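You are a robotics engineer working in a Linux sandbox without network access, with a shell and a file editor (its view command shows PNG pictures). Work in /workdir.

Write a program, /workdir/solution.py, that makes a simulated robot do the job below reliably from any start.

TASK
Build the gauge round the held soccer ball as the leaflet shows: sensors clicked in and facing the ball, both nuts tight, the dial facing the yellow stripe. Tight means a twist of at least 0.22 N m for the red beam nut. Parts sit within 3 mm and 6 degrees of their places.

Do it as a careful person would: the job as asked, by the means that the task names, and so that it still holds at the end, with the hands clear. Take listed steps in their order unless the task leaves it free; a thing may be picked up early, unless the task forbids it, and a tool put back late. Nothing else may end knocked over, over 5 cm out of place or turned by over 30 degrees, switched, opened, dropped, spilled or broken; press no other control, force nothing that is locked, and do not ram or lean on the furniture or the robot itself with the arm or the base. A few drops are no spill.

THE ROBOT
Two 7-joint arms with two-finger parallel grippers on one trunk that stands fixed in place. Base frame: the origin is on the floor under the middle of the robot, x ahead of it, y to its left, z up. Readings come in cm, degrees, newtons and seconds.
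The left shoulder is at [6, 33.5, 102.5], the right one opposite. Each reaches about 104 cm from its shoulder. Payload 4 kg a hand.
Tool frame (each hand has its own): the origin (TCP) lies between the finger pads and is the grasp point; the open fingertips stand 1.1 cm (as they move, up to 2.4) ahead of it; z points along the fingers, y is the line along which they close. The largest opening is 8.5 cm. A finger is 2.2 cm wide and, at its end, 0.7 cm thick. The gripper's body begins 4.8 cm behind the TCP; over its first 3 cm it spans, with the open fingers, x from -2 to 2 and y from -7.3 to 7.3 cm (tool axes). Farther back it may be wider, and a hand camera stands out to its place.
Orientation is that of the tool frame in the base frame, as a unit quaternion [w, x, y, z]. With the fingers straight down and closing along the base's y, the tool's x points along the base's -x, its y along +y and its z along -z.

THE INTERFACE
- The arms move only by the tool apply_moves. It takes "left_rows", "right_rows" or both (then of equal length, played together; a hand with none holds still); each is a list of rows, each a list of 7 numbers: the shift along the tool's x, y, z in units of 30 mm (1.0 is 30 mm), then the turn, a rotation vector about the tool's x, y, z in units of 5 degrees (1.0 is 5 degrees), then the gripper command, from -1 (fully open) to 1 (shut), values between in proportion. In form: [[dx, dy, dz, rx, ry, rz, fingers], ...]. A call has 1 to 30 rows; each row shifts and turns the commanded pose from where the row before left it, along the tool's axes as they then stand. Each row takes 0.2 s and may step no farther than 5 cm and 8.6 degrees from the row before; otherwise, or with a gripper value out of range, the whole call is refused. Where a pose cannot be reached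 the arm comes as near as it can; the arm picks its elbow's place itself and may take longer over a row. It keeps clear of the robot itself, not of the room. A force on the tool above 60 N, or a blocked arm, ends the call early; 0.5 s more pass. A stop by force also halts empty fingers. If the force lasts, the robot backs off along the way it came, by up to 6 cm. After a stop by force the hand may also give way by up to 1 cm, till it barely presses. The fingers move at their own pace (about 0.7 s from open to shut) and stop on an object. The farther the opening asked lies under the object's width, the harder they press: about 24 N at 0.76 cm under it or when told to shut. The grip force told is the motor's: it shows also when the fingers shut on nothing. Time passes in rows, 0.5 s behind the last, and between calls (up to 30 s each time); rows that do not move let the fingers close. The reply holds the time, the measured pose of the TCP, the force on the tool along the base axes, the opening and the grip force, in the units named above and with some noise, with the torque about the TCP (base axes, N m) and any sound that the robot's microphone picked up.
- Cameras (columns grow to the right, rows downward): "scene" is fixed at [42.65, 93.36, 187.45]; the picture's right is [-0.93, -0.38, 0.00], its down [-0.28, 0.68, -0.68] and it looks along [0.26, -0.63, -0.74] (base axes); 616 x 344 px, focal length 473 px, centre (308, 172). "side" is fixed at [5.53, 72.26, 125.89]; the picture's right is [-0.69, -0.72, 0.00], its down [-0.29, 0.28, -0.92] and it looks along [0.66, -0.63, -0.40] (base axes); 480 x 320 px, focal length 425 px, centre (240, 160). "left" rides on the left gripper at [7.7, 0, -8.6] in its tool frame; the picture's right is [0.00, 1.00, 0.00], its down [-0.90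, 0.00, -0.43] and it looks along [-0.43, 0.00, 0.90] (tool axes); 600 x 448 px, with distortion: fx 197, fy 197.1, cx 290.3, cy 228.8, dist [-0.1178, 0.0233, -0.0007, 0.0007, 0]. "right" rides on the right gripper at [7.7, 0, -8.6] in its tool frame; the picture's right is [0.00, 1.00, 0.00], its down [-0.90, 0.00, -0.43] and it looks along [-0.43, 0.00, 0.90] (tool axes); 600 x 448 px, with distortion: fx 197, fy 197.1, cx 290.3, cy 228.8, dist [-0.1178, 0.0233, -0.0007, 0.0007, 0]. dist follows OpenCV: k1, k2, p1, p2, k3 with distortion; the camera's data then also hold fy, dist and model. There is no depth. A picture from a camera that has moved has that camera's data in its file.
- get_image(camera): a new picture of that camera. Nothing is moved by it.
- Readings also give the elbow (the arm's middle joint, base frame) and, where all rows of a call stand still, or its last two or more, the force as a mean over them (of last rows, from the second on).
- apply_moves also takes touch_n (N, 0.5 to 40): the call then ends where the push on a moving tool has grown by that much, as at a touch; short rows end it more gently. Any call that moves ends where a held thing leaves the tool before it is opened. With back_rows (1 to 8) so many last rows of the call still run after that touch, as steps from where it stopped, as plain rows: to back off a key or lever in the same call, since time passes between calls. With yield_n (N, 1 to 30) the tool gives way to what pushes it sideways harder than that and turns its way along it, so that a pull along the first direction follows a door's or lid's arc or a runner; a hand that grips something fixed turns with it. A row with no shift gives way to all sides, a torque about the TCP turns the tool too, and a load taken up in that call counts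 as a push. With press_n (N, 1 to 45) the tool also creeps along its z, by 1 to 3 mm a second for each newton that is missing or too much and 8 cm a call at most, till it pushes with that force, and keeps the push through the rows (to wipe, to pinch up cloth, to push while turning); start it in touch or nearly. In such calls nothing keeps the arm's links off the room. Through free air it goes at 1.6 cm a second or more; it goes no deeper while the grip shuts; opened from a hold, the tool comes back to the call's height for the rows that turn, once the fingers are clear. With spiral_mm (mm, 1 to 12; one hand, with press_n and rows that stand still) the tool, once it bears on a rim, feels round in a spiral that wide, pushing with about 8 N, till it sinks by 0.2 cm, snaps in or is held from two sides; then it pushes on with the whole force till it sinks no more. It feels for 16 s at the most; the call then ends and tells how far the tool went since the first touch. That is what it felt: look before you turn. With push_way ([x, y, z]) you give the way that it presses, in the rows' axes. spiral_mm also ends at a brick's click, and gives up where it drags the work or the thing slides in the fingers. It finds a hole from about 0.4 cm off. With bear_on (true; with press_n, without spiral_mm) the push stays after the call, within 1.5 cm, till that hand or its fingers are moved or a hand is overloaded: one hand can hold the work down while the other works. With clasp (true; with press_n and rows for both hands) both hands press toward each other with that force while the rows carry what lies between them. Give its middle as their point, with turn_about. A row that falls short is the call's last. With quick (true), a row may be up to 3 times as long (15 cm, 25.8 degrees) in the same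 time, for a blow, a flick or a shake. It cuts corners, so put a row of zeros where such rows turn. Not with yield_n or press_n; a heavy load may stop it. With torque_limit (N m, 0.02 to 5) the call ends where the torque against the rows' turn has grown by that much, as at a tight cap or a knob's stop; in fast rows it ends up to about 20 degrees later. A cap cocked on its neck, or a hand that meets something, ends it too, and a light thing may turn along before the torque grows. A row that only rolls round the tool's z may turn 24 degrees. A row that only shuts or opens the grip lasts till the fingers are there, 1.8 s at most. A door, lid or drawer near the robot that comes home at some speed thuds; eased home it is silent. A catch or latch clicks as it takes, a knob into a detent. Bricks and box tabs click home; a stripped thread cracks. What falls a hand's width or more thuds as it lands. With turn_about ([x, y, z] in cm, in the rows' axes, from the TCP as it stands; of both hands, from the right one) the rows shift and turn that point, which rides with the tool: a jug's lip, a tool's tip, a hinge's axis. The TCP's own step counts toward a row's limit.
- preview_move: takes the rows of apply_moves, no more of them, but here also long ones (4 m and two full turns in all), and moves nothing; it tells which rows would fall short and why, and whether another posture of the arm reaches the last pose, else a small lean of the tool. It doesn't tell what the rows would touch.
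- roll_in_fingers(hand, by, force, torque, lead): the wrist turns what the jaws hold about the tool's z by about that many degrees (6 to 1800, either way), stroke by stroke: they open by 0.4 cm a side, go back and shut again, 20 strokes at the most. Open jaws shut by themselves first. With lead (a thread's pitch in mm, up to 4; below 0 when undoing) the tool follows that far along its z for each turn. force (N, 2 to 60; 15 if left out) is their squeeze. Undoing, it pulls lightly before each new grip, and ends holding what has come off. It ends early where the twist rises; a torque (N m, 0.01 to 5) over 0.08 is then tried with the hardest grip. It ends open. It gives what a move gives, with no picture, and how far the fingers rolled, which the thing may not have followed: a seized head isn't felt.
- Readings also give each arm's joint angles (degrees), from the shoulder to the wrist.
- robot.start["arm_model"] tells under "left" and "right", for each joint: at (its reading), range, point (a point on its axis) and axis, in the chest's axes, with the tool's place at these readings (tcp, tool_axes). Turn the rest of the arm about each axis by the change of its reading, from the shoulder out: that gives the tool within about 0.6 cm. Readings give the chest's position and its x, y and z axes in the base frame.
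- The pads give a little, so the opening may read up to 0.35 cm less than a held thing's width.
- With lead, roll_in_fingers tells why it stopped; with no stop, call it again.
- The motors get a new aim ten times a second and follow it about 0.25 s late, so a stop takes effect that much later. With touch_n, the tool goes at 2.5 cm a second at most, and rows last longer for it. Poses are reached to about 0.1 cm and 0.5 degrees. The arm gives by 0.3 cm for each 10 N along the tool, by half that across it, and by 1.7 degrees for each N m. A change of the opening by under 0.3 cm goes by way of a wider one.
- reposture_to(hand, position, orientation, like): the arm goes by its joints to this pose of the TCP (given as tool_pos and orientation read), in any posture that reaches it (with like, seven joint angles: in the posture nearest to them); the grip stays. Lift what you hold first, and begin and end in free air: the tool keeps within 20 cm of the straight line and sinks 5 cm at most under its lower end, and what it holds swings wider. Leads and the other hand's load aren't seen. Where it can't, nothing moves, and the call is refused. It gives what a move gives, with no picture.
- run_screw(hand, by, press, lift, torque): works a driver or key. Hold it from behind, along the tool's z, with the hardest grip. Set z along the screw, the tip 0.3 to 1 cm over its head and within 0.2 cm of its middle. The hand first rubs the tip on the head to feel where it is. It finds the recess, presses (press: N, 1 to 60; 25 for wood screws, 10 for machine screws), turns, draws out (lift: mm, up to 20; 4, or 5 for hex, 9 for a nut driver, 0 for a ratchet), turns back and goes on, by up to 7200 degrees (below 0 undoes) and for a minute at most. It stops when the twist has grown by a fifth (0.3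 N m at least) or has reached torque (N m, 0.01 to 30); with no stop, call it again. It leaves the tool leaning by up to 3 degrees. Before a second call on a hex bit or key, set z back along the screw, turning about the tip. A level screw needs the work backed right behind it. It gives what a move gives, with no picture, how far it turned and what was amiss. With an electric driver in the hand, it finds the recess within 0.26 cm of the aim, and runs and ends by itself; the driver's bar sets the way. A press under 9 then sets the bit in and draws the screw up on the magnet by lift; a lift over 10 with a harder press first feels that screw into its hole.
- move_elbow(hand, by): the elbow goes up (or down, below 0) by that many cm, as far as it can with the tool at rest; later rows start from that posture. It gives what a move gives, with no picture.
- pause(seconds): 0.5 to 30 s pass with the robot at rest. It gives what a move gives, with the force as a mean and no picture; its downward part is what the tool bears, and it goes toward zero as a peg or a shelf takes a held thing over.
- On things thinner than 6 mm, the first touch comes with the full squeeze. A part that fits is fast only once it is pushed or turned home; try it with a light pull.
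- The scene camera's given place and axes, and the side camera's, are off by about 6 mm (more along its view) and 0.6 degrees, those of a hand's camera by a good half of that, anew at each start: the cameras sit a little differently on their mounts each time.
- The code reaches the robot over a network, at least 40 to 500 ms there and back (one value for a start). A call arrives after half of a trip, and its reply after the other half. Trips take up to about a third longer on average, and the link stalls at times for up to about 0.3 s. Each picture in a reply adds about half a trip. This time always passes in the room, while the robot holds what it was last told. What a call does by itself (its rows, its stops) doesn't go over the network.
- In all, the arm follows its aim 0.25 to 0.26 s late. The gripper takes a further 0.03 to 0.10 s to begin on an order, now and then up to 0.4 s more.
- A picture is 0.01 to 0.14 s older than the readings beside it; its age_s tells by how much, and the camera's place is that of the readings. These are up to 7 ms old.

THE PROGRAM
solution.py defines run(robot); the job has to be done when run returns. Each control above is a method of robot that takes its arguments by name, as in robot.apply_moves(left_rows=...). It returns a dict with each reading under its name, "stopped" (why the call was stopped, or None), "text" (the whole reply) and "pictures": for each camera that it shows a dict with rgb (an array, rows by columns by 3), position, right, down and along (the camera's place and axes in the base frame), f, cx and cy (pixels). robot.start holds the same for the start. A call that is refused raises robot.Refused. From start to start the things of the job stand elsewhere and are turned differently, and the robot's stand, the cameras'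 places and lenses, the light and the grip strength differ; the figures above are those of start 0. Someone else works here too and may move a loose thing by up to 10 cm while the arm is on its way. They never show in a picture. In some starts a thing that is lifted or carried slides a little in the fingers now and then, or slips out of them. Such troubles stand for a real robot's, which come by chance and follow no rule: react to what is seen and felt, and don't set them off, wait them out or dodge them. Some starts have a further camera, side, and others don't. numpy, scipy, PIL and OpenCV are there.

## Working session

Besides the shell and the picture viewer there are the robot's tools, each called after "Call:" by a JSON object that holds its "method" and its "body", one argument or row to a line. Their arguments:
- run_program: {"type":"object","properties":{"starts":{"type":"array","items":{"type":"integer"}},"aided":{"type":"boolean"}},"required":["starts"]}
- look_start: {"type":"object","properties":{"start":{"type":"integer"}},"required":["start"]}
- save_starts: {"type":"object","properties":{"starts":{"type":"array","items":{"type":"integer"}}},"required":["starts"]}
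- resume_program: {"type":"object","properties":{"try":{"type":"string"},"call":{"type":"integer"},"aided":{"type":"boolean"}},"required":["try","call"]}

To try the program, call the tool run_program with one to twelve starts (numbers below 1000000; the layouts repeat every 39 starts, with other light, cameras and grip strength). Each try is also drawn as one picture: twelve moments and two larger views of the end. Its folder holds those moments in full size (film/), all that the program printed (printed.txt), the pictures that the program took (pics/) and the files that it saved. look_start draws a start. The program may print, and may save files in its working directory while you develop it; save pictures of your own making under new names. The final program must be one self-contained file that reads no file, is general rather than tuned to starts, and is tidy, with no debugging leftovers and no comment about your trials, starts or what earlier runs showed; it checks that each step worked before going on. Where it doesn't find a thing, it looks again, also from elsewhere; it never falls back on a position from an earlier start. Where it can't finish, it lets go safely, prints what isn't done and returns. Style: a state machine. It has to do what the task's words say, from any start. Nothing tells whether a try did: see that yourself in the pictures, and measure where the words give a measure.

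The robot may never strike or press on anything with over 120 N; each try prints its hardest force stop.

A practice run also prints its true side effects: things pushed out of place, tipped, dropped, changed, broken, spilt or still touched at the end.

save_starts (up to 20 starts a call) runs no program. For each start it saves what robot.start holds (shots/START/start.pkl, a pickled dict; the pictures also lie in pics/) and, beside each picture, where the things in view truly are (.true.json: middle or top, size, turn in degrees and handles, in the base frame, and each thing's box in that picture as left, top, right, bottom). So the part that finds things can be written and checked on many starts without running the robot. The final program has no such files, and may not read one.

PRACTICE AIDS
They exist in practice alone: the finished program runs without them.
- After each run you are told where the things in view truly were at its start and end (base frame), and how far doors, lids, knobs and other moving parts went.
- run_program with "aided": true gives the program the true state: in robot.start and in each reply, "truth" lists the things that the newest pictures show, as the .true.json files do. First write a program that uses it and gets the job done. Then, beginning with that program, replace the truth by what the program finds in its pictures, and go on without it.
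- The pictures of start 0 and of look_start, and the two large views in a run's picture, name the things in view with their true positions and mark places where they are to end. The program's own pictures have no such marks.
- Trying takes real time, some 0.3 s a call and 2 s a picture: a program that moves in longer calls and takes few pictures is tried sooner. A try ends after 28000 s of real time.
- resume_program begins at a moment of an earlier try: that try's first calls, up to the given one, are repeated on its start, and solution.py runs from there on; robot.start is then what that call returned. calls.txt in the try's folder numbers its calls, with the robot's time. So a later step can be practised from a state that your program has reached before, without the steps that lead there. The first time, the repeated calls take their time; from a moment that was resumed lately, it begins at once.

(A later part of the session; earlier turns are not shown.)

```bash
cd /workdir; cat src/d_motion.py src/g_arm.py
```

```text
# --------------------------------------------------------------------------- keeping clear

BENCH_TOP = 74.0
BENCH_FRONT, BENCH_BACK, BENCH_RIGHT, BENCH_LEFT = 51.0, 96.0, -70.0, 50.0
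FURNITURE = [
    box(BENCH_FRONT, 130, BENCH_RIGHT, 150, 0, BENCH_TOP),
    box(-50, 130, BENCH_RIGHT - 30, BENCH_RIGHT, 0, 250),                   # the wall
    box(BENCH_FRONT, 130, BENCH_LEFT + 3, 150, 0, BENCH_TOP + 6),           # the next table and its things
    (shift(105.5, 25, 86) @ turn(y=30), np.array([1.5, 22, 16]), False),    # the leaflet
    box(-20, 16, -45, 45, 0, 92),                                           # the robot's trunk
]
ROOMY = 3.0     # gaps are told up to this size


class Room:
    """Everything that a moving arm has to keep clear of: boxes, cylinders and balls."""

    def __init__(self, boxes, balls):
        self.solids = [Solids([solid]) for solid in boxes]
        self.bounds = np.array([(pose[:3, 3], np.abs(pose[:3, :3]) @ half) for pose, half, _ in boxes])
        self.balls = np.reshape(balls, (-1, 4))

    def gaps(self, middles, radii):
        """For each set of balls, given as (sets, balls, 3), the smallest gap to anything."""
        points = middles.reshape(-1, 3)
        sizes = np.broadcast_to(radii, middles.shape[:2]).ravel()
        gaps = np.full(len(points), ROOMY)
        if not len(points):
            return gaps
        columns, span = np.ascontiguousarray(points.T), sizes + ROOMY
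        low, high = (columns - span).min(1), (columns + span).max(1)

        def near(middle, half):
            if (middle + half < low).any() or (middle - half > high).any():
                return ()
            close = np.flatnonzero(np.abs(columns[1] - middle[1]) < half[1] + span)
            for axis in (2, 0):
                close = close[np.abs(columns[axis, close] - middle[axis]) < half[axis] + span[close]]
            return close

        for solid, (middle, half) in zip(self.solids, self.bounds):
            close = near(middle, half)
            if len(close):
                gaps[close] = np.minimum(gaps[close], solid.distances(points[close])[0] - sizes[close])
        for ball in self.balls:
            close = near(ball[:3], np.full(3, ball[3]))
            if len(close):
                distances = np.linalg.norm(points[close] - ball[:3], axis=1)
                gaps[close] = np.minimum(gaps[close], distances - ball[3] - sizes[close])
        return gaps.reshape(middles.shape[:2]).min(1)

    def tool_gaps(self, tools, balls):
        return self.gaps(carry(tools, balls[:, :3]), balls[:, 3])


# --------------------------------------------------------------------------- an arm's joints

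LINK_RADIUS = 7.0
SWIVELS = np.radians([0, -15, 15, -30, 30, -45, 45, -62, 62, -80, 80])


def cross_matrix(axis):
    return np.cross(np.eye(3), axis)


def zyz_angles(rotations, sign):
    return np.stack([np.arctan2(sign * rotations[..., 1, 2], sign * rotations[..., 0, 2]),
                     sign * np.arccos(np.clip(rotations[..., 2, 2], -1, 1)),
                     np.arctan2(sign * rotations[..., 2, 1], -sign * rotations[..., 2, 0])], -1)


class Chain:
    """One arm's kinematics. Postures are rows of seven joint angles."""

    def __init__(self, start, hand):
        model = start["arm_model"][hand]
        chest, tool = shift(*start["chest position"]), shift(*model["tcp"])
        chest[:3, :3], tool[:3, :3] = np.transpose(start["chest axes"]), np.transpose(model["tool_axes"])
        self.given, self.limits = np.array(model["at"]), np.array(model["range"])
        self.points = carry(chest, np.array(model["point"]))
        self.axes = unit(np.array(model["axis"]) @ chest[:3, :3].T)
        self.crosses = [cross_matrix(axis) for axis in self.axes]
        self.tool = chest @ tool
        tool, points, axes = (value[0] for value in self.forward(np.zeros((1, 7))))
        self.shoulder = np.r_[points[0, :2], points[1, 2]]
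        self.upper, self.fore, self.hand = np.diff([points[1, 2], points[3, 2], points[5, 2], tool[2, 3]])
        self.signs, self.upright_tool = np.sign(axes[:, 1] + axes[:, 2]), np.round(tool[:3, :3])

    def forward(self, postures):
        """The tool's pose, and a point on each joint's axis and its direction."""
        angles = np.radians(postures - self.given)[..., None, None]
        pose = np.tile(np.eye(4), (len(postures), 1, 1))
        step, points, axes = pose.copy(), [], []
        for i, (point, axis, cross) in enumerate(zip(self.points, self.axes, self.crosses)):
            points.append(pose[:, :3, :3] @ point + pose[:, :3, 3])
            axes.append(pose[:, :3, :3] @ axis)
            step[:, :3, :3] = np.eye(3) + np.sin(angles[:, i]) * cross + (1 - np.cos(angles[:, i])) * (cross @ cross)
            step[:, :3, 3] = point - step[:, :3, :3] @ point
            pose = pose @ step
        return pose @ self.tool, np.stack(points, 1), np.stack(axes, 1)

    def links(self, points):
        """Middles of balls along the upper arm and the forearm."""
        shoulder, elbow, wrist = points[:, 1:2], points[:, 3:4], points[:, 5:6]
        return np.concatenate([shoulder + (elbow - shoulder) * np.linspace(0.5, 1, 4)[:, None],
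                               elbow + (wrist - elbow) * np.linspace(0.2, 1, 5)[:, None]], 1)

    def strain(self, postures):
        """How awkward postures are: near a joint's stop, or with the elbow or the wrist straight."""
        play = np.minimum(postures - self.limits[:, 0], self.limits[:, 1] - postures)
        strain = (ramp(play, 25, 0) ** 2).sum(-1) + ramp(postures[..., 3], 40, 10) ** 2
        strain += 0.3 * ramp(np.abs(postures[..., 5]), 25, 0)
        return np.where((play.min(-1) > 3) & (postures[..., 3] > 12), strain, np.inf)

    def rough_postures(self, tools):
        """For each tool pose, postures with the elbow swung to several sides, and their strain."""
        line = tools[:, :3, 3] - self.hand * tools[:, :3, 2] - self.shoulder
        length = np.linalg.norm(line, axis=1)[:, None, None]
        way = unit(line)[:, None]
        bend = np.arccos(np.clip((length ** 2 - self.upper ** 2 - self.fore ** 2) / (2 * self.upper * self.fore), -1, 1))
        lift = np.arctan2(self.fore * np.sin(bend), self.upper + self.fore * np.cos(bend))
        up = unit(UP - way[..., 2:] * way)
        out = np.cos(SWIVELS)[:, None] * up + np.sin(SWIVELS)[:, None] * np.cross(up, way)
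        hinge = np.cross(out, way)

        def link_axes(angle):
            along = np.cos(angle) * way + np.sin(angle) * out
            return np.stack([np.cross(hinge, along), hinge, along], -1)

        upper = link_axes(lift)
        wrist = np.swapaxes(link_axes(lift - bend), -1, -2) @ (tools[:, None, :3, :3] @ self.upright_tool.T)
        arm = np.concatenate([zyz_angles(upper, 1), np.broadcast_to(bend, hinge[..., :1].shape)], -1)
        postures = np.concatenate([np.concatenate([arm, zyz_angles(wrist, sign)], -1) for sign in (1, -1)], 1)
        postures = np.degrees(postures * self.signs)
        elbows = self.shoulder + self.upper * upper[..., 2]
        swung = 0.5 * SWIVELS ** 2 + 2 * ramp(elbows[..., 1], BENCH_RIGHT + 20, BENCH_RIGHT + 8)
        return postures, self.strain(postures) + np.tile(swung, 2)

    def follow(self, postures, tool, rounds=3):
        """The postures after the least change that brings the tool to a pose, and whether it does."""
        for count in range(rounds + 1):
            now, points, axes = self.forward(postures)
            twist = np.cross(now[:, :3, :3], tool[..., :3, :3], axis=-2).sum(-1) / 2
            miss = np.c_[tool[..., :3, 3] - now[:, :3, 3], 30 * twist]
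            if count == rounds:
                return postures, np.abs(miss).max(1) < 0.15
            slopes = np.concatenate([np.cross(axes, now[:, None, :3, 3] - points), 30 * axes], 2)
            pull = np.linalg.solve(np.swapaxes(slopes, 1, 2) @ slopes + 0.5 * np.eye(6), miss[..., None])
            postures = postures + np.clip(np.degrees(slopes @ pull)[..., 0], -20, 20)

    def trace(self, postures, tools, room=None):
        """Follows a row of tool poses: the postures at each, and the worst strain on the way."""
        trail, worst = [], np.zeros(len(postures))
        for tool in tools:
            postures, reached = self.follow(postures, tool, 3 if trail else 5)
            worst = np.maximum(worst, np.where(reached, self.strain(postures), np.inf))
            trail.append(postures)
            if not np.isfinite(worst).any():
                return np.array(trail), worst
        if room is not None:
            links = self.links(self.forward(np.concatenate(trail))[1])
            gaps = room.gaps(links, LINK_RADIUS).reshape(len(trail), -1).min(0)
            to_wall = links[:, 3, 1].reshape(len(trail), -1).min(0) - BENCH_RIGHT      # the elbow may swing farther
            worst += np.where((gaps > 0) & (to_wall > 10), 0.5 * ramp(gaps, ROOMY, 0) + 2 * ramp(to_wall, 20, 10), np.inf)
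        return np.array(trail), worst


def along(tools, spacing=3.0):
    """The poses of a path with corners at the given poses, filled in at even steps."""
    filled = [tools[0]]
    for a, b in zip(tools, tools[1:]):
        distance, angle = apart(a, b)
        count = max(1, math.ceil(max(distance, angle / 4) / spacing))
        filled += [between(a, b, (i + 1) / count) for i in range(count)]
    return np.array(filled)


def drop_risk(places):
    """How bad it would be to lose a load at these places: high up, off the bench or out of reach."""
    x, height = places[..., 0], np.maximum(places[..., 2] - BENCH_TOP - 5, 0)
    spread = 4 + 0.35 * height
    return height / 6 + 8 * ramp(x - spread, BENCH_FRONT, BENCH_FRONT - 8) + 8 * ramp(x + spread, BENCH_BACK, BENCH_BACK + 8)


def fewer(balls, slack=0.9):
    """The largest balls, without those that stand out little from them."""
    kept = balls[:0]
    for ball in balls[np.argsort(-balls[:, 3])]:
        if (np.linalg.norm(kept[:, :3] - ball[:3], axis=1) + ball[3] > kept[:, 3] + slack + 0.8).all():
            kept = np.r_[kept, [ball]]
    return kept


class Way:
    """Paths of a tool between two poses, straight from corner to corner.

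    A corner is a place and how far the turn has got, counted as 1 cm for each TURN_RATE degrees.
    """

    TURN_RATE = 3.0

    def __init__(self, chain, room, balls, start, goal, loaded=False, long_turn=False):
        self.chain, self.room, self.balls, self.loaded = chain, room, balls, loaded
        self.poses = np.array([start, goal])
        spin = rotation_vector(inverse(start) @ goal)
        self.axis, angle = unit(spin), np.linalg.norm(spin) - 360 * long_turn
        self.ends = np.array([[*start[:3, 3], 0], [*goal[:3, 3], angle / self.TURN_RATE]])

    def sample(self, corners, count):
        """For each set of corners: points at even steps, their tool poses and the path's length."""
        ends = np.broadcast_to(self.ends, (len(corners), 2, 4))
        corners = np.concatenate([ends[:, :1], corners, ends[:, 1:]], 1)
        legs = np.diff(corners, axis=1)
        lengths = np.linalg.norm(legs, axis=2) + 1e-6
        marks = lengths.sum(1)[:, None] * np.linspace(0, 1, count)
        done = np.clip((marks[:, :, None] - (lengths.cumsum(1) - lengths)[:, None]) / lengths[:, None], 0, 1)
        points = corners[:, :1] + done @ legs
        turns = Rotation.from_rotvec(np.outer(points[..., 3], self.axis * self.TURN_RATE), degrees=True)
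        tools = np.tile(np.eye(4), (len(turns), 1, 1))
        tools[:, :3, :3], tools[:, :3, 3] = self.poses[0, :3, :3] @ turns.as_matrix(), points.reshape(-1, 4)[:, :3]
        return points, tools, lengths.sum(1)

    def shortfall(self, points, tools, balls, wanted):
        """The gaps on the way, and how far they fall under what is wanted; less is, near the ends."""
        gaps = self.room.tool_gaps(tools, balls).reshape(points.shape[:2])
        away = np.linalg.norm(points[:, :, None] - self.ends, axis=3)
        least = (np.minimum(gaps[0, [0, -1]], wanted) - 0.15 + away * wanted / 14).min(2)
        return gaps, np.maximum(np.minimum(least, wanted) - gaps, 0)

    def costs(self, corners, balls):
        points, tools, lengths = self.sample(corners, 30)
        short = self.shortfall(points, tools, balls, ROOMY)[1]
        reach = np.linalg.norm(tools[:, :3, 3] - self.chain.hand * tools[:, :3, 2] - self.chain.shoulder, axis=1)
        longest = max(self.chain.upper + self.chain.fore - 4, reach[0], reach[29])
        short += (np.maximum(reach - longest, 0) + np.maximum(38 - reach, 0)).reshape(short.shape) / 2
        risk = drop_risk(points) if self.loaded else 0
        return lengths * (1 + risk + 12 * short).mean(1) + 40 * short.max(1) ** 2 * (1 + 2 * self.loaded)

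    def best_corners(self, rounds=12, count=90):
        """Corners improved by trial, from coarse to fine; the best come first."""
        balls = fewer(self.balls)
        corners = np.linspace(*self.ends, 5)[None, 1:4]
        if not self.loaded and self.costs(corners, balls)[0] < 1.05 * np.linalg.norm(self.ends[1] - self.ends[0]) + 1:
            return corners
        shares = np.sort(DICE.random((3 * count, 3, 4)) ** DICE.choice([0.3, 1, 3], (3 * count, 1, 4)), 1)
        chances = self.ends[0] + shares * (self.ends[1] - self.ends[0])
        chances += (DICE.normal([-7, 0, 5, 0], [9, 5, 9, 0], (3 * count, 1, 4)) * DICE.random((3 * count, 3, 1)) ** 0.3)
        corners = np.concatenate([corners, chances])
        for size in np.geomspace(9, 1.5, rounds):
            best = corners[np.argsort(self.costs(corners, balls))[:10]]
            steps = DICE.normal(0, size, (count, 3, 4)) * (DICE.random((count, 3, 4)) < 0.3)
            corners = np.concatenate([best, best[DICE.integers(10, size=count)] + steps])
        return best

    def rows(self):
        """The tool's poses row by row, slower where things are near; None if no way is clear."""
        for corners in self.best_corners()[:4, None]:
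            length = self.sample(corners, 2)[2][0]
            points, tools, _ = self.sample(corners, 3 + int(length / 0.5))
            gaps, short = self.shortfall(points, tools, self.balls, 1.0)
            if not short.any():
                steps = np.abs(np.diff(points[0], axis=0))
                steps = np.maximum(np.linalg.norm(steps[:, :3], axis=1), steps[:, 3] * self.TURN_RATE / 1.6)
                clock = np.cumsum(steps / np.clip(0.8 + gaps[0, 1:], 1, 2.6 if self.loaded else 3.8))
                return tools[1:][np.diff(np.floor(clock), append=np.inf) > 0]
        return None


def ways(chain, room, balls, start, goal, postures, onward=(), loaded=False):
    """Clear paths that an arm can follow from some of its postures, and then through onward.

    Gives each path's rows and the strain for each posture. The turn may go either way round.
    """
    for long_turn in (False, True)[:1 + (apart(start, goal)[1] > 70)]:
        way = Way(chain, room, balls, start, goal, loaded, long_turn)
        straight = way.sample(way.ends[None, :1], 3 + int(np.linalg.norm(way.ends[1] - way.ends[0]) / 3))[1]
        if np.isfinite(chain.trace(postures, [*straight, *onward])[1]).any() or not long_turn:
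            rows = way.rows()
            if rows is not None:
                yield rows, chain.trace(postures, [*rows, *onward], room)[1]


# --------------------------------------------------------------------------- driving an arm

GATES = {hand: [(40, 32 * sign, 112), (48, 28 * sign, 122), (38, 15 * sign, 118)]     # places in free air
         for hand, sign in (("left", 1), ("right", -1))}


class Setback(Exception):
    """A step did not go as planned; the job takes stock and tries again."""


class Arm:
    """One arm with its gripper and camera. aimed is the pose that the arm was last sent to."""

    def __init__(self, robot, hand, readings):
        self.robot, self.hand, self.readings = robot, hand, readings
        self.chain = Chain(robot.start, hand)
        self.lens = Lens(robot.start["pictures"][hand], self.tool)
        self.aimed, self.fingers, self.reply = self.tool, -1.0, ""
        self.load = self.held = None    # the Part in the fingers, and its pose in tool axes

    def reading(self, name):
        return np.array(self.readings[f"{self.hand}_{name}"], float)

    @property
    def tool(self):
        w, x, y, z = self.reading("orientation")
        pose = shift(*self.reading("tool_pos"))
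        pose[:3, :3] = Rotation.from_quat([x, y, z, w]).as_matrix()
        return pose

    @property
    def posture(self):
        return self.reading("joint angles")

    @property
    def opening(self):
        return min(float(self.reading("gripper_width")), WIDEST)

    def balls(self):
        """The hand and its load as balls in tool axes."""
        if self.load is None:
            return gripper_balls(round(self.opening, 1))
        return loaded_balls(self.opening, self.load.kind, self.held)

    def bulk(self):
        """The whole arm as a few large balls in the base frame."""
        links = self.chain.links(self.chain.forward(self.posture[None])[1])[0]
        hand = np.array([[0, 0, -2, 8.5], [3, 0, -12, 9.5], [0, 0, -22, 6]])
        return np.r_[np.c_[links, np.full(len(links), LINK_RADIUS)], np.c_[carry(self.tool, hand[:, :3]), hand[:, 3]]]

    def call(self, control, **arguments):
        """Runs one control; tells why it stopped, or None."""
        reply = getattr(self.robot, control)(**arguments)
        self.readings.update(reply)
        self.reply = reply["text"]
        LOG.call(self, control, arguments, reply)  # dev
        return reply["stopped"]

    def look(self):
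        reply = self.robot.get_image(camera=self.hand)
        LOG.picture(self, reply["pictures"][self.hand], reply)  # dev
        return View(reply["pictures"][self.hand], self.lens, self.opening)

    def rows_to(self, tools):
        steps = [inverse(a) @ b for a, b in zip([self.aimed, *tools], tools)]
        return {f"{self.hand}_rows": [[*(step[:3, 3] / 3).tolist(), *(rotation_vector(step) / 5).tolist(), self.fingers]
                                      for step in steps]}

    def can_follow(self, tools):
        """Asks the robot whether the arm reaches all along a path."""
        corners = [tools[i] for i in sorted(set(np.linspace(0, len(tools) - 1, 30).round().astype(int)))]
        try:
            reply = self.robot.preview_move(**self.rows_to(corners))
        except self.robot.Refused:
            return False
        LOG.n += 1; LOG("  preview", reply["text"][:300])  # dev
        return "every row is in reach" in reply["text"]

    def play(self, tools, **guards):
        """Sends the tool through poses, one row for each."""
        for first in range(0, len(tools), 30):
            path = tools[first:first + 30]
            stopped = self.call("apply_moves", **self.rows_to(path), **guards)
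            if stopped or guards.keys() & {"press_n", "yield_n"}:
                self.aimed = self.tool
                return stopped
            self.aimed = path[-1]
        return None

    def glide(self, *tools, step=2.0, **guards):
        """Moves the tool in straight lines through poses."""
        return self.play(along([self.aimed, *tools], step)[1:], **guards)

    def fly(self, tools):
        """Plays poses through free air, where nothing should stop the arm."""
        stopped = self.play(tools)
        if stopped:
            raise Setback(stopped)
        distance, angle = apart(self.aimed, self.tool)
        self.aimed = between(self.aimed, self.tool, 0.3 if distance < 0.3 and angle < 1 else 1)
        if distance > 1.5 or angle > 5:
            raise Setback(f"the {self.hand} arm fell short")

    def glide_freely(self, *tools, step=2.0):
        self.fly(along([self.aimed, *tools], step)[1:])

    def open_to(self, opening):
        self.fingers = float(np.clip(1 - 2 * opening / WIDEST, -1, 1))
        return self.play([self.aimed])

    def down(self):
        """Straight down, in tool axes."""
        return (-self.aimed[2, :3]).tolist()

    def try_way(self, goal, room, onward=(), most_strain=3.0):
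        """Goes to a tool pose if the arm can follow a clear way there and then onward."""
        for rows, strains in ways(self.chain, room, self.balls(), self.aimed, goal, self.posture[None], onward,
                                  self.load is not None):
            LOG("  strain", strains[0], most_strain)  # dev
            if strains[0] <= most_strain and self.can_follow([*rows, *onward]):
                DEV.predict(self, rows)  # dev
                self.fly(rows)
                DEV.compare(self)  # dev
                return True
        return False

    def swing(self, posture, cuts=3):
        """Goes straight in the joints to a posture, in shorter pieces if need be; tells whether it got there."""
        tool = self.chain.forward(posture[None])[0][0]
        x, y, z, w = Rotation.from_matrix(tool[:3, :3]).as_quat().tolist()
        try:
            stopped = self.call("reposture_to", hand=self.hand, position=tool[:3, 3].tolist(),
                                orientation=[w, x, y, z], like=posture.tolist())
        except self.robot.Refused:
            LOG("  refused", posture)  # dev
            return cuts > 0 and self.swing((self.posture + posture) / 2, cuts - 1) and self.swing(posture, cuts - 1)
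        self.aimed = self.tool
        if stopped:
            raise Setback(stopped)
        return True

    def try_swing(self, postures, room):
        """Changes to the first of some postures to which the way is clear."""
        for posture in postures:
            tools, points, _ = self.chain.forward(np.linspace(self.posture, posture, 40))
            gaps = np.minimum(room.tool_gaps(tools, self.balls()), room.gaps(self.chain.links(points), LINK_RADIUS))
            if (gaps > np.minimum(gaps[0] - 0.1 + 0.3 * np.arange(40), 2)).all():
                return self.swing(posture)
        return False

    def go_round(self, goal, postures, room):
        """Draws back into free air, changes posture there and comes to the goal in one of the postures."""
        for gate in GATES[self.hand]:
            after = moved_to(goal, gate)
            rows = Way(self.chain, room, self.balls(), after, goal).rows()
            if rows is None:
                continue
            trail, strains = self.chain.trace(postures, [*rows[::-1], after], room)
            costs = strains + 0.05 * np.arange(len(strains)) + np.abs(trail[-1] - self.posture).max(1) / 300
            choices = trail[-1, np.argsort(costs)[:(costs < costs.min() + 1).sum()]]
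            retreats = (moved_to(self.aimed, gate), raised(self.aimed, 8), raised(self.aimed, 18), shift(*gate) @ aim(0, 20))
            if len(choices) and (self.aimed[0, 3] < BENCH_FRONT and self.try_swing(choices, room) or
                                 any(self.try_way(pose, room) and self.try_swing(choices, room) for pose in retreats)):
                DEV.predict(self, rows)  # dev
                self.fly([after, *rows])
                DEV.compare(self)  # dev
                return
        raise Setback(f"the {self.hand} arm finds no way to its next place")

    def go(self, goal, room, onward=(), postures=None, strain=0.7):
        """Goes to a tool pose, in a posture in which it can go onward, as those given can."""
        distance, angle = apart(self.aimed, goal)
        if distance < 0.3 and angle < 1 and not len(onward):
            return
        if self.try_way(goal, room, onward, strain + 0.6):
            return
        if postures is None:
            postures, strains = (value[0] for value in self.chain.rough_postures(goal[None]))
            postures = self.chain.follow(postures[np.argsort(strains)[:8]], goal, 5)[0]
        self.go_round(goal, postures, room)
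```

```bash
cd /workdir; cat src/e_grips.py
```

```text
# --------------------------------------------------------------------------- ways to hold a part

def patch(x0, x1, z0, z1):
    """Sample points on the face that a pad may press on."""
    xs, zs = (np.linspace(a + 0.1, b - 0.1, max(4, round((b - a) / 0.2))) for a, b in ((x0, x1), (z0, z1)))
    return np.array(list(itertools.product(xs, zs)))


def bargains(costs, drawbacks):
    """Those choices that are clearly cheaper than all with a smaller drawback."""
    chosen, least = set(), np.inf
    for i in np.lexsort((costs, np.round(drawbacks / 0.08))):
        if costs[i] < least - 0.07:
            chosen.add(i)
            least = costs[i]
    return chosen


def grips_across(frame, width, face):
    """Tool poses that close along the frame's y on a face in its x-z plane, each with a cost.

    A grip is the cheaper the wider its contact and the nearer that lies to the face's middle.
    Dearer ones are kept where they reach less far in or less far down.
    """
    middle, size = face.mean(0), np.ptp(face, axis=0) / 2 + 0.1
    depths, offsets = np.array(list(itertools.product(np.geomspace(0.7, 3.7, 16), np.arange(-1.6, 1.7, 0.2)))).T
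    grips = []
    for angle in range(0, 360, 10):
        axes = turn(y=angle)
        side, ahead = ((face - middle) @ axes[::2, :3:2][:2]).T
        tips = ahead.min() + depths
        touched = (np.abs(side - offsets[:, None]) < 1.0) & (ahead < tips[:, None] - 0.15)
        share = touched / np.maximum(touched.sum(1, keepdims=True), 1)
        centre = share @ face
        spread = np.sqrt(np.maximum(share @ (face ** 2).sum(1) - (centre ** 2).sum(1), 1e-3))
        costs = 0.8 / spread + np.abs(centre - middle) / size @ [1.2, 0.2] + 0.1 * np.abs(offsets)
        costs[costs > 3.2] = np.inf
        drop = -tips * axes[2, 2] - offsets * axes[2, 0]
        for i in bargains(costs, depths) | bargains(costs, drop):
            tool = frame @ shift(middle[0], 0, middle[1]) @ axes @ shift(offsets[i], 0, tips[i] - fingertip(width))
            grips += [(tool @ flip, width, costs[i]) for flip in spins(180)]
    return grips


class Kind:
    """What there is to know about one sort of part.

    alike are the poses that map it onto itself, rests those in which it can lie on a bench at
    height 0, and entry is how far it slides down into its seat. narrow are grips for a cramped seat.
    """

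    def __init__(self, name, shape, colour, faces, alike, rests, entry, narrow=()):
        self.name, self.shape, self.colour, self.entry, self.narrow = name, shape, colour, entry, narrow
        self.coarse = np.random.default_rng(0).permutation(len(shape.points))[:160]
        self.alike = np.array(alike)
        self.balls = shape.balls()
        self.middle = np.average(self.balls[:, :3], 0, self.balls[:, 3] ** 3)
        self.faces = faces
        self.rests = [self.laid(rest) for rest in rests]

    def laid(self, pose):
        """The pose moved so that the part's middle is over the origin and it touches height 0."""
        lowest = min((pose @ frame)[2, 3] - sum(self.extents(pose @ frame, half, is_round))
                     for frame, half, is_round in self.shape.boxes)
        return shift(*-carry(pose, self.middle)[:2], -lowest) @ pose

    @staticmethod
    def extents(pose, half, is_round):
        drop = np.abs(pose[2, :3]) * half
        return (math.hypot(*drop[:2]), drop[2]) if is_round else drop

    def grips(self):
        """Tool poses in the part's axes, their widths and their costs."""
        grips = [*self.narrow] + [grip for face in self.faces for grip in grips_across(*face)]
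        tools, widths, costs = (np.array(column) for column in zip(*grips))
        itself, clear = Room(self.shape.boxes, []), np.zeros(len(grips), bool)
        for width in set(widths):
            clear[widths == width] = itself.tool_gaps(tools[widths == width], gripper_balls(width + 1)) > 0.25
        return tools[clear], widths[clear], costs[clear]


AS_BUILT, ON_SIDE, ON_BACK, ON_FRONT, ON_HEAD = np.eye(4), turn(x=90), turn(y=-90), turn(y=90), turn(x=180)
ACROSS_X, ACROSS_Y = turn(z=90), np.eye(4)

# By an upper corner, which keeps the knuckles clear of the ball and the post.
CORNER_GRIPS = [(turn(z=side) @ shift(-0.9, 0, SENSOR_HEIGHT) @ aim(0, pitch, camera_up)
                 @ shift(offset if camera_up else -offset, 0, 1.3 - fingertip(2.4)), 2.4, 1.2 - offset)
                for side in (90, -90) for pitch, offset in ((40, 0), (35, -0.15), (30, -0.3), (25, -0.45))
                for camera_up in (True, False)]

POST = Kind("post", post_shape(), "grey", [(ACROSS_Y, 3.0, patch(-1.5, 1.5, z - 2, z + 2)) for z in (12, 14)],
            spins(90), [ON_SIDE], SOCKET_HEIGHT + 1.5)
SPACER = Kind("spacer", spacer_shape(), "blue", [(ACROSS_Y, 4.0, patch(-2, 2, 0, 6))],
              spins(90), [AS_BUILT, ON_SIDE], POST_LENGTH + STUD_LENGTH - SOCKET_HEIGHT)
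CARRIER = Kind("carrier", carrier_shape(), "orange", [(ACROSS_Y, 4.4, patch(-2.2, 2.2, 0, 2.6))],
               [AS_BUILT], [AS_BUILT, ON_HEAD, ON_SIDE, ON_SIDE @ turn(x=180), ON_BACK],
               POST_LENGTH + STUD_LENGTH - SOCKET_HEIGHT - SPACER_HEIGHT)
SENSOR = Kind("sensor", sensor_shape(), "black",
              [(ACROSS_X, 2.4, patch(-0.9, 0.9, 0, 3.2)), (ACROSS_Y, 1.8, patch(-1.2, 1.2, 0, 3.2))],
              [AS_BUILT], [ON_SIDE, ON_SIDE @ turn(z=180), ON_BACK, ON_FRONT, ON_HEAD], PEG_LENGTH, CORNER_GRIPS)
BEAM = Kind("beam", beam_shape(), "grey", [(ACROSS_Y, 3.0, patch(-2, 2, 0, 1.6))],
            spins(180), [AS_BUILT], STUD_LENGTH)
NUT = Kind("nut", nut_shape(), "red", [(ACROSS_Y, 3.4, patch(-0.5, 0.5, 0, 1.8))],
           spins(15), [AS_BUILT, ON_SIDE], STUD_LENGTH - BEAM_THICKNESS)
BUSH = Kind("bush", bush_shape(), "yellow", [(ACROSS_Y, 2.6, patch(-0.5, 0.5, -0.2, 1.0))],
            spins(15), [AS_BUILT, ON_HEAD, turn(x=70)], BUSH_SHANK)
DIAL = Kind("dial", dial_shape(), "black and white",
            [(ACROSS_Y, 5.6, patch(-1, 1, DIAL_MIDDLE - 0.6, DIAL_MIDDLE + 0.6)),
             (ACROSS_X, 2.0, patch(-1.8, 1.8, DIAL_MIDDLE - 1.8, DIAL_MIDDLE + 1.8))],
            [AS_BUILT], [ON_BACK, ON_FRONT], DIAL_STEM)


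# --------------------------------------------------------------------------- planning a move

STAND_OFF = 8.0         # how far the open hand stands back from a part
HOVER = 1.5             # how high a part is held over where it enters its seat
LEAST_GAP = 0.1
SLACKS = (0.9, 0.5, 0.2)


def straight_up(height):
    return np.array([[0, 0, height]], float)


class Site:
    """Poses at which a part may be taken or left. lead are the shifts by which it gets free of them.

    stroke is how far the hand must be able to turn it clockwise there. At a cramped site only the
    part's narrow grips will do, and they go with less than the usual clearance.
    """

    def __init__(self, poses, lead, room, stroke=0, cramped=False):
        self.poses, self.lead, self.room = np.reshape(poses, (-1, 4, 4)), lead, room
        self.stroke, self.cramped = stroke, cramped


class Stance:
    """How one arm holds a part at a site, and how its hand comes and goes.

    The open hand moves between tool and back, the loaded one between tool and top.
    """

    def __init__(self, site, part, grip, opening, way, cost):
        self.site, self.part, self.grip, self.opening, self.cost = site, part, grip, opening, cost
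        self.tool = part @ grip
        self.back = shift(*way * STAND_OFF) @ self.tool
        self.lead = [shift(*offset) @ self.tool for offset in site.lead]
        self.top = self.lead[-1]
        self.postures = None

    def path(self, loaded):
        """The tool's poses here, when the hand comes loaded or empty."""
        turned = [self.part @ turn(z=-angle) @ self.grip for angle in range(15, self.site.stroke + 1, 15)]
        return along([*self.lead[::-1], self.tool, *turned, *turned[::-1], self.tool, self.back] if loaded
                     else [self.back, self.tool, *self.lead], 4)

    def settle(self, chain, loaded):
        """Finds the postures in which the arm can arrive, easiest first; tells whether there are any."""
        path = self.path(loaded)
        postures, strains = (value[0] for value in chain.rough_postures(path[:1]))
        fair = np.isfinite(strains)
        if fair.any():
            trail, worst = chain.trace(postures[fair], path, self.site.room)
            total = worst + strains[fair]
            order = np.argsort(total)[:np.isfinite(total).sum()]
            if len(order):
                self.postures, self.last_postures, self.strain = trail[0, order], trail[-1, order], worst[order[0]]
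        return self.postures is not None


def tight(gaps):
    return np.where(gaps > LEAST_GAP, 1.2 * ramp(gaps, 0.8, 0) ** 2 + 0.2 * ramp(gaps, ROOMY, 0), np.inf)


class Options:
    """The cost of each wanted grip of a part, for each of its like poses, at one site with one arm."""

    def __init__(self, kind, site, chain, wanted=True, grips=None):
        self.kind, self.site = kind, site
        self.grips, widths, self.grip_costs = grips or kind.grips
        self.parts = (site.poses[:, None] @ kind.alike).reshape(-1, 4, 4)
        self.costs = np.full((len(self.grips), len(self.parts)), np.inf)
        self.openings, self.ways = np.zeros(self.costs.shape), np.zeros(self.costs.shape + (3,))
        wanted = wanted & (np.arange(len(widths)) < (len(kind.narrow) if site.cramped else np.inf))
        for width in set(widths[wanted]):
            rows, columns = np.nonzero(np.outer(wanted & (widths == width), np.ones(len(self.parts), bool)))
            self.rate(rows, columns, width, chain)
        self.costs = np.max([np.roll(self.costs, steps, 1) for steps in range(site.stroke // 15 + 1)], 0)

    def rate(self, rows, columns, width, chain):
        room, lead, leeway = self.site.room, self.site.lead, 0.4 * self.site.cramped
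        tools, costs = self.parts[columns] @ self.grips[rows], np.zeros(len(rows))

        def keep(more):
            nonlocal rows, columns, tools, costs
            fair = np.isfinite(more)
            rows, columns, tools, costs = rows[fair], columns[fair], tools[fair], (costs + more)[fair]
            return fair

        keep(0.5 * ramp(tools[:, 2, 0], 0, -0.5))      # the camera sees less from under the hand
        wrists = tools[:, :3, 3] - chain.hand * tools[:, :3, 2]
        reach = np.linalg.norm(wrists - chain.shoulder, axis=1)
        keep(np.where((reach < chain.upper + chain.fore) & (wrists[:, 2] > BENCH_TOP), 0, np.inf))
        for offset in (lead[-1], np.zeros(3)):
            keep(chain.rough_postures(shift(*offset) @ tools)[1].min(1, initial=np.inf) / 2)
        shut, gaps = gripper_balls(width), np.full(len(tools), ROOMY)
        for moved in along([np.eye(4)] + [shift(*offset) for offset in lead], 2.5):
            gaps = np.minimum(gaps, room.tool_gaps(moved @ tools, shut) + leeway)
            gaps = gaps[keep(np.where(gaps > LEAST_GAP, 0, np.inf))]
        best, openings, ways = np.full(len(tools), np.inf), np.zeros(len(tools)), np.zeros((len(tools), 3))
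        for slack, upward in itertools.product(SLACKS, (0, 1, 8)):
            penalty = 0.25 / slack + 0.03 * min(upward, 3)
            opening, way = min(width + 2 * slack, WIDEST), unit(upward * UP - tools[:, :3, 2])
            trying = np.flatnonzero(best > tight(gaps) + penalty)
            least = gaps[trying]
            for distance in (0, 1.2, 2.5, 4, 6, STAND_OFF):
                moved = tools[trying]
                moved[:, :3, 3] += distance * way[trying]
                least = np.minimum(least, room.tool_gaps(moved, gripper_balls(opening)) + leeway)
                better = tight(least) + penalty < best[trying]
                trying, least = trying[better], least[better]
            best[trying], openings[trying], ways[trying] = tight(least) + penalty, opening, way[trying]
        self.costs[rows, columns], self.openings[rows, columns], self.ways[rows, columns] = costs + best, openings, ways

    @property
    def least(self):
        return self.costs.min(1)

    def cheapest_grips(self, count):
        """The cheapest grips, at most two for each way of pointing the tool."""
        totals, wanted = self.grip_costs + self.least, np.zeros(len(self.grips), bool)
        for row in np.argsort(totals)[:np.isfinite(totals).sum()]:
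            same = np.abs(self.grips[wanted, :3, :3] - self.grips[row, :3, :3]).max((1, 2)) < 0.01
            wanted[row] = same.sum() < 2 and wanted.sum() < count
        return wanted

    def by_pose(self):
        """For each of the site's poses, the cost of each grip there."""
        return self.costs.reshape(len(self.grips), len(self.site.poses), -1).min(2).T

    def stances(self, row, most=3):
        for column in np.argsort(self.costs[row])[:most]:
            if np.isfinite(self.costs[row, column]):
                yield Stance(self.site, self.parts[column], self.grips[row], self.openings[row, column],
                             self.ways[row, column], self.costs[row, column])


class Move:
    """One arm takes a part with one grip from one stance to another."""

    def __init__(self, arm, part, width, take, leave, cost):
        self.arm, self.part, self.width, self.take, self.leave, self.cost = arm, part, width, take, leave, cost
        self.rows = self.postures = self.strain = None

    @property
    def path(self):
        return [*self.take.path(False), *self.rows, *self.leave.path(True)]

    def route(self):
        """Finds the way between the stances and the postures to begin in; tells whether there is one."""
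        take, leave = self.take, self.leave
        balls = loaded_balls(self.width, self.part.kind, inverse(take.grip))
        for rows, strains in ways(self.arm.chain, take.site.room, balls, take.top, leave.top,
                                  take.last_postures, leave.path(True), loaded=True):
            strains = strains + 0.02 * np.arange(len(strains))
            if strains.min() < max(take.strain, leave.strain) + 1.0:
                order = np.argsort(strains)[:(strains < strains.min() + 0.5).sum()]
                self.rows, self.postures, self.strain = rows, take.postures[order], strains.min()
                return True
        return False


def loaded_balls(opening, kind, held):
    """The hand and the part in it as balls in tool axes."""
    return np.r_[gripper_balls(round(opening, 1)), np.c_[carry(held, kind.balls[:, :3]), kind.balls[:, 3]]]


def moves_between(arm, part, source, target, tries=14):
    """The cheapest moves between the Options at two sites."""
    grips, widths, grip_costs = part.kind.grips
    totals, moves = grip_costs + source.least + target.least, []
    for _ in range(tries):
        row = totals.argmin()
        if not np.isfinite(totals[row]) or len({id(move.take) for move in moves}) >= 4:
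            break
        totals[np.abs(grips[:, :3, :3] - grips[row, :3, :3]).max((1, 2)) < 0.01] = np.inf
        takes = [stance for stance in source.stances(row) if stance.settle(arm.chain, False)]
        leaves = [stance for stance in target.stances(row) if takes and stance.settle(arm.chain, True)]
        for take, leave in itertools.product(takes, leaves):
            turning = apart(take.top, leave.top)[1]
            cost = grip_costs[row] + take.cost + leave.cost + (take.strain + leave.strain) / 2 + turning / 200
            moves.append(Move(arm, part, widths[row], take, leave, cost))
    return moves
```

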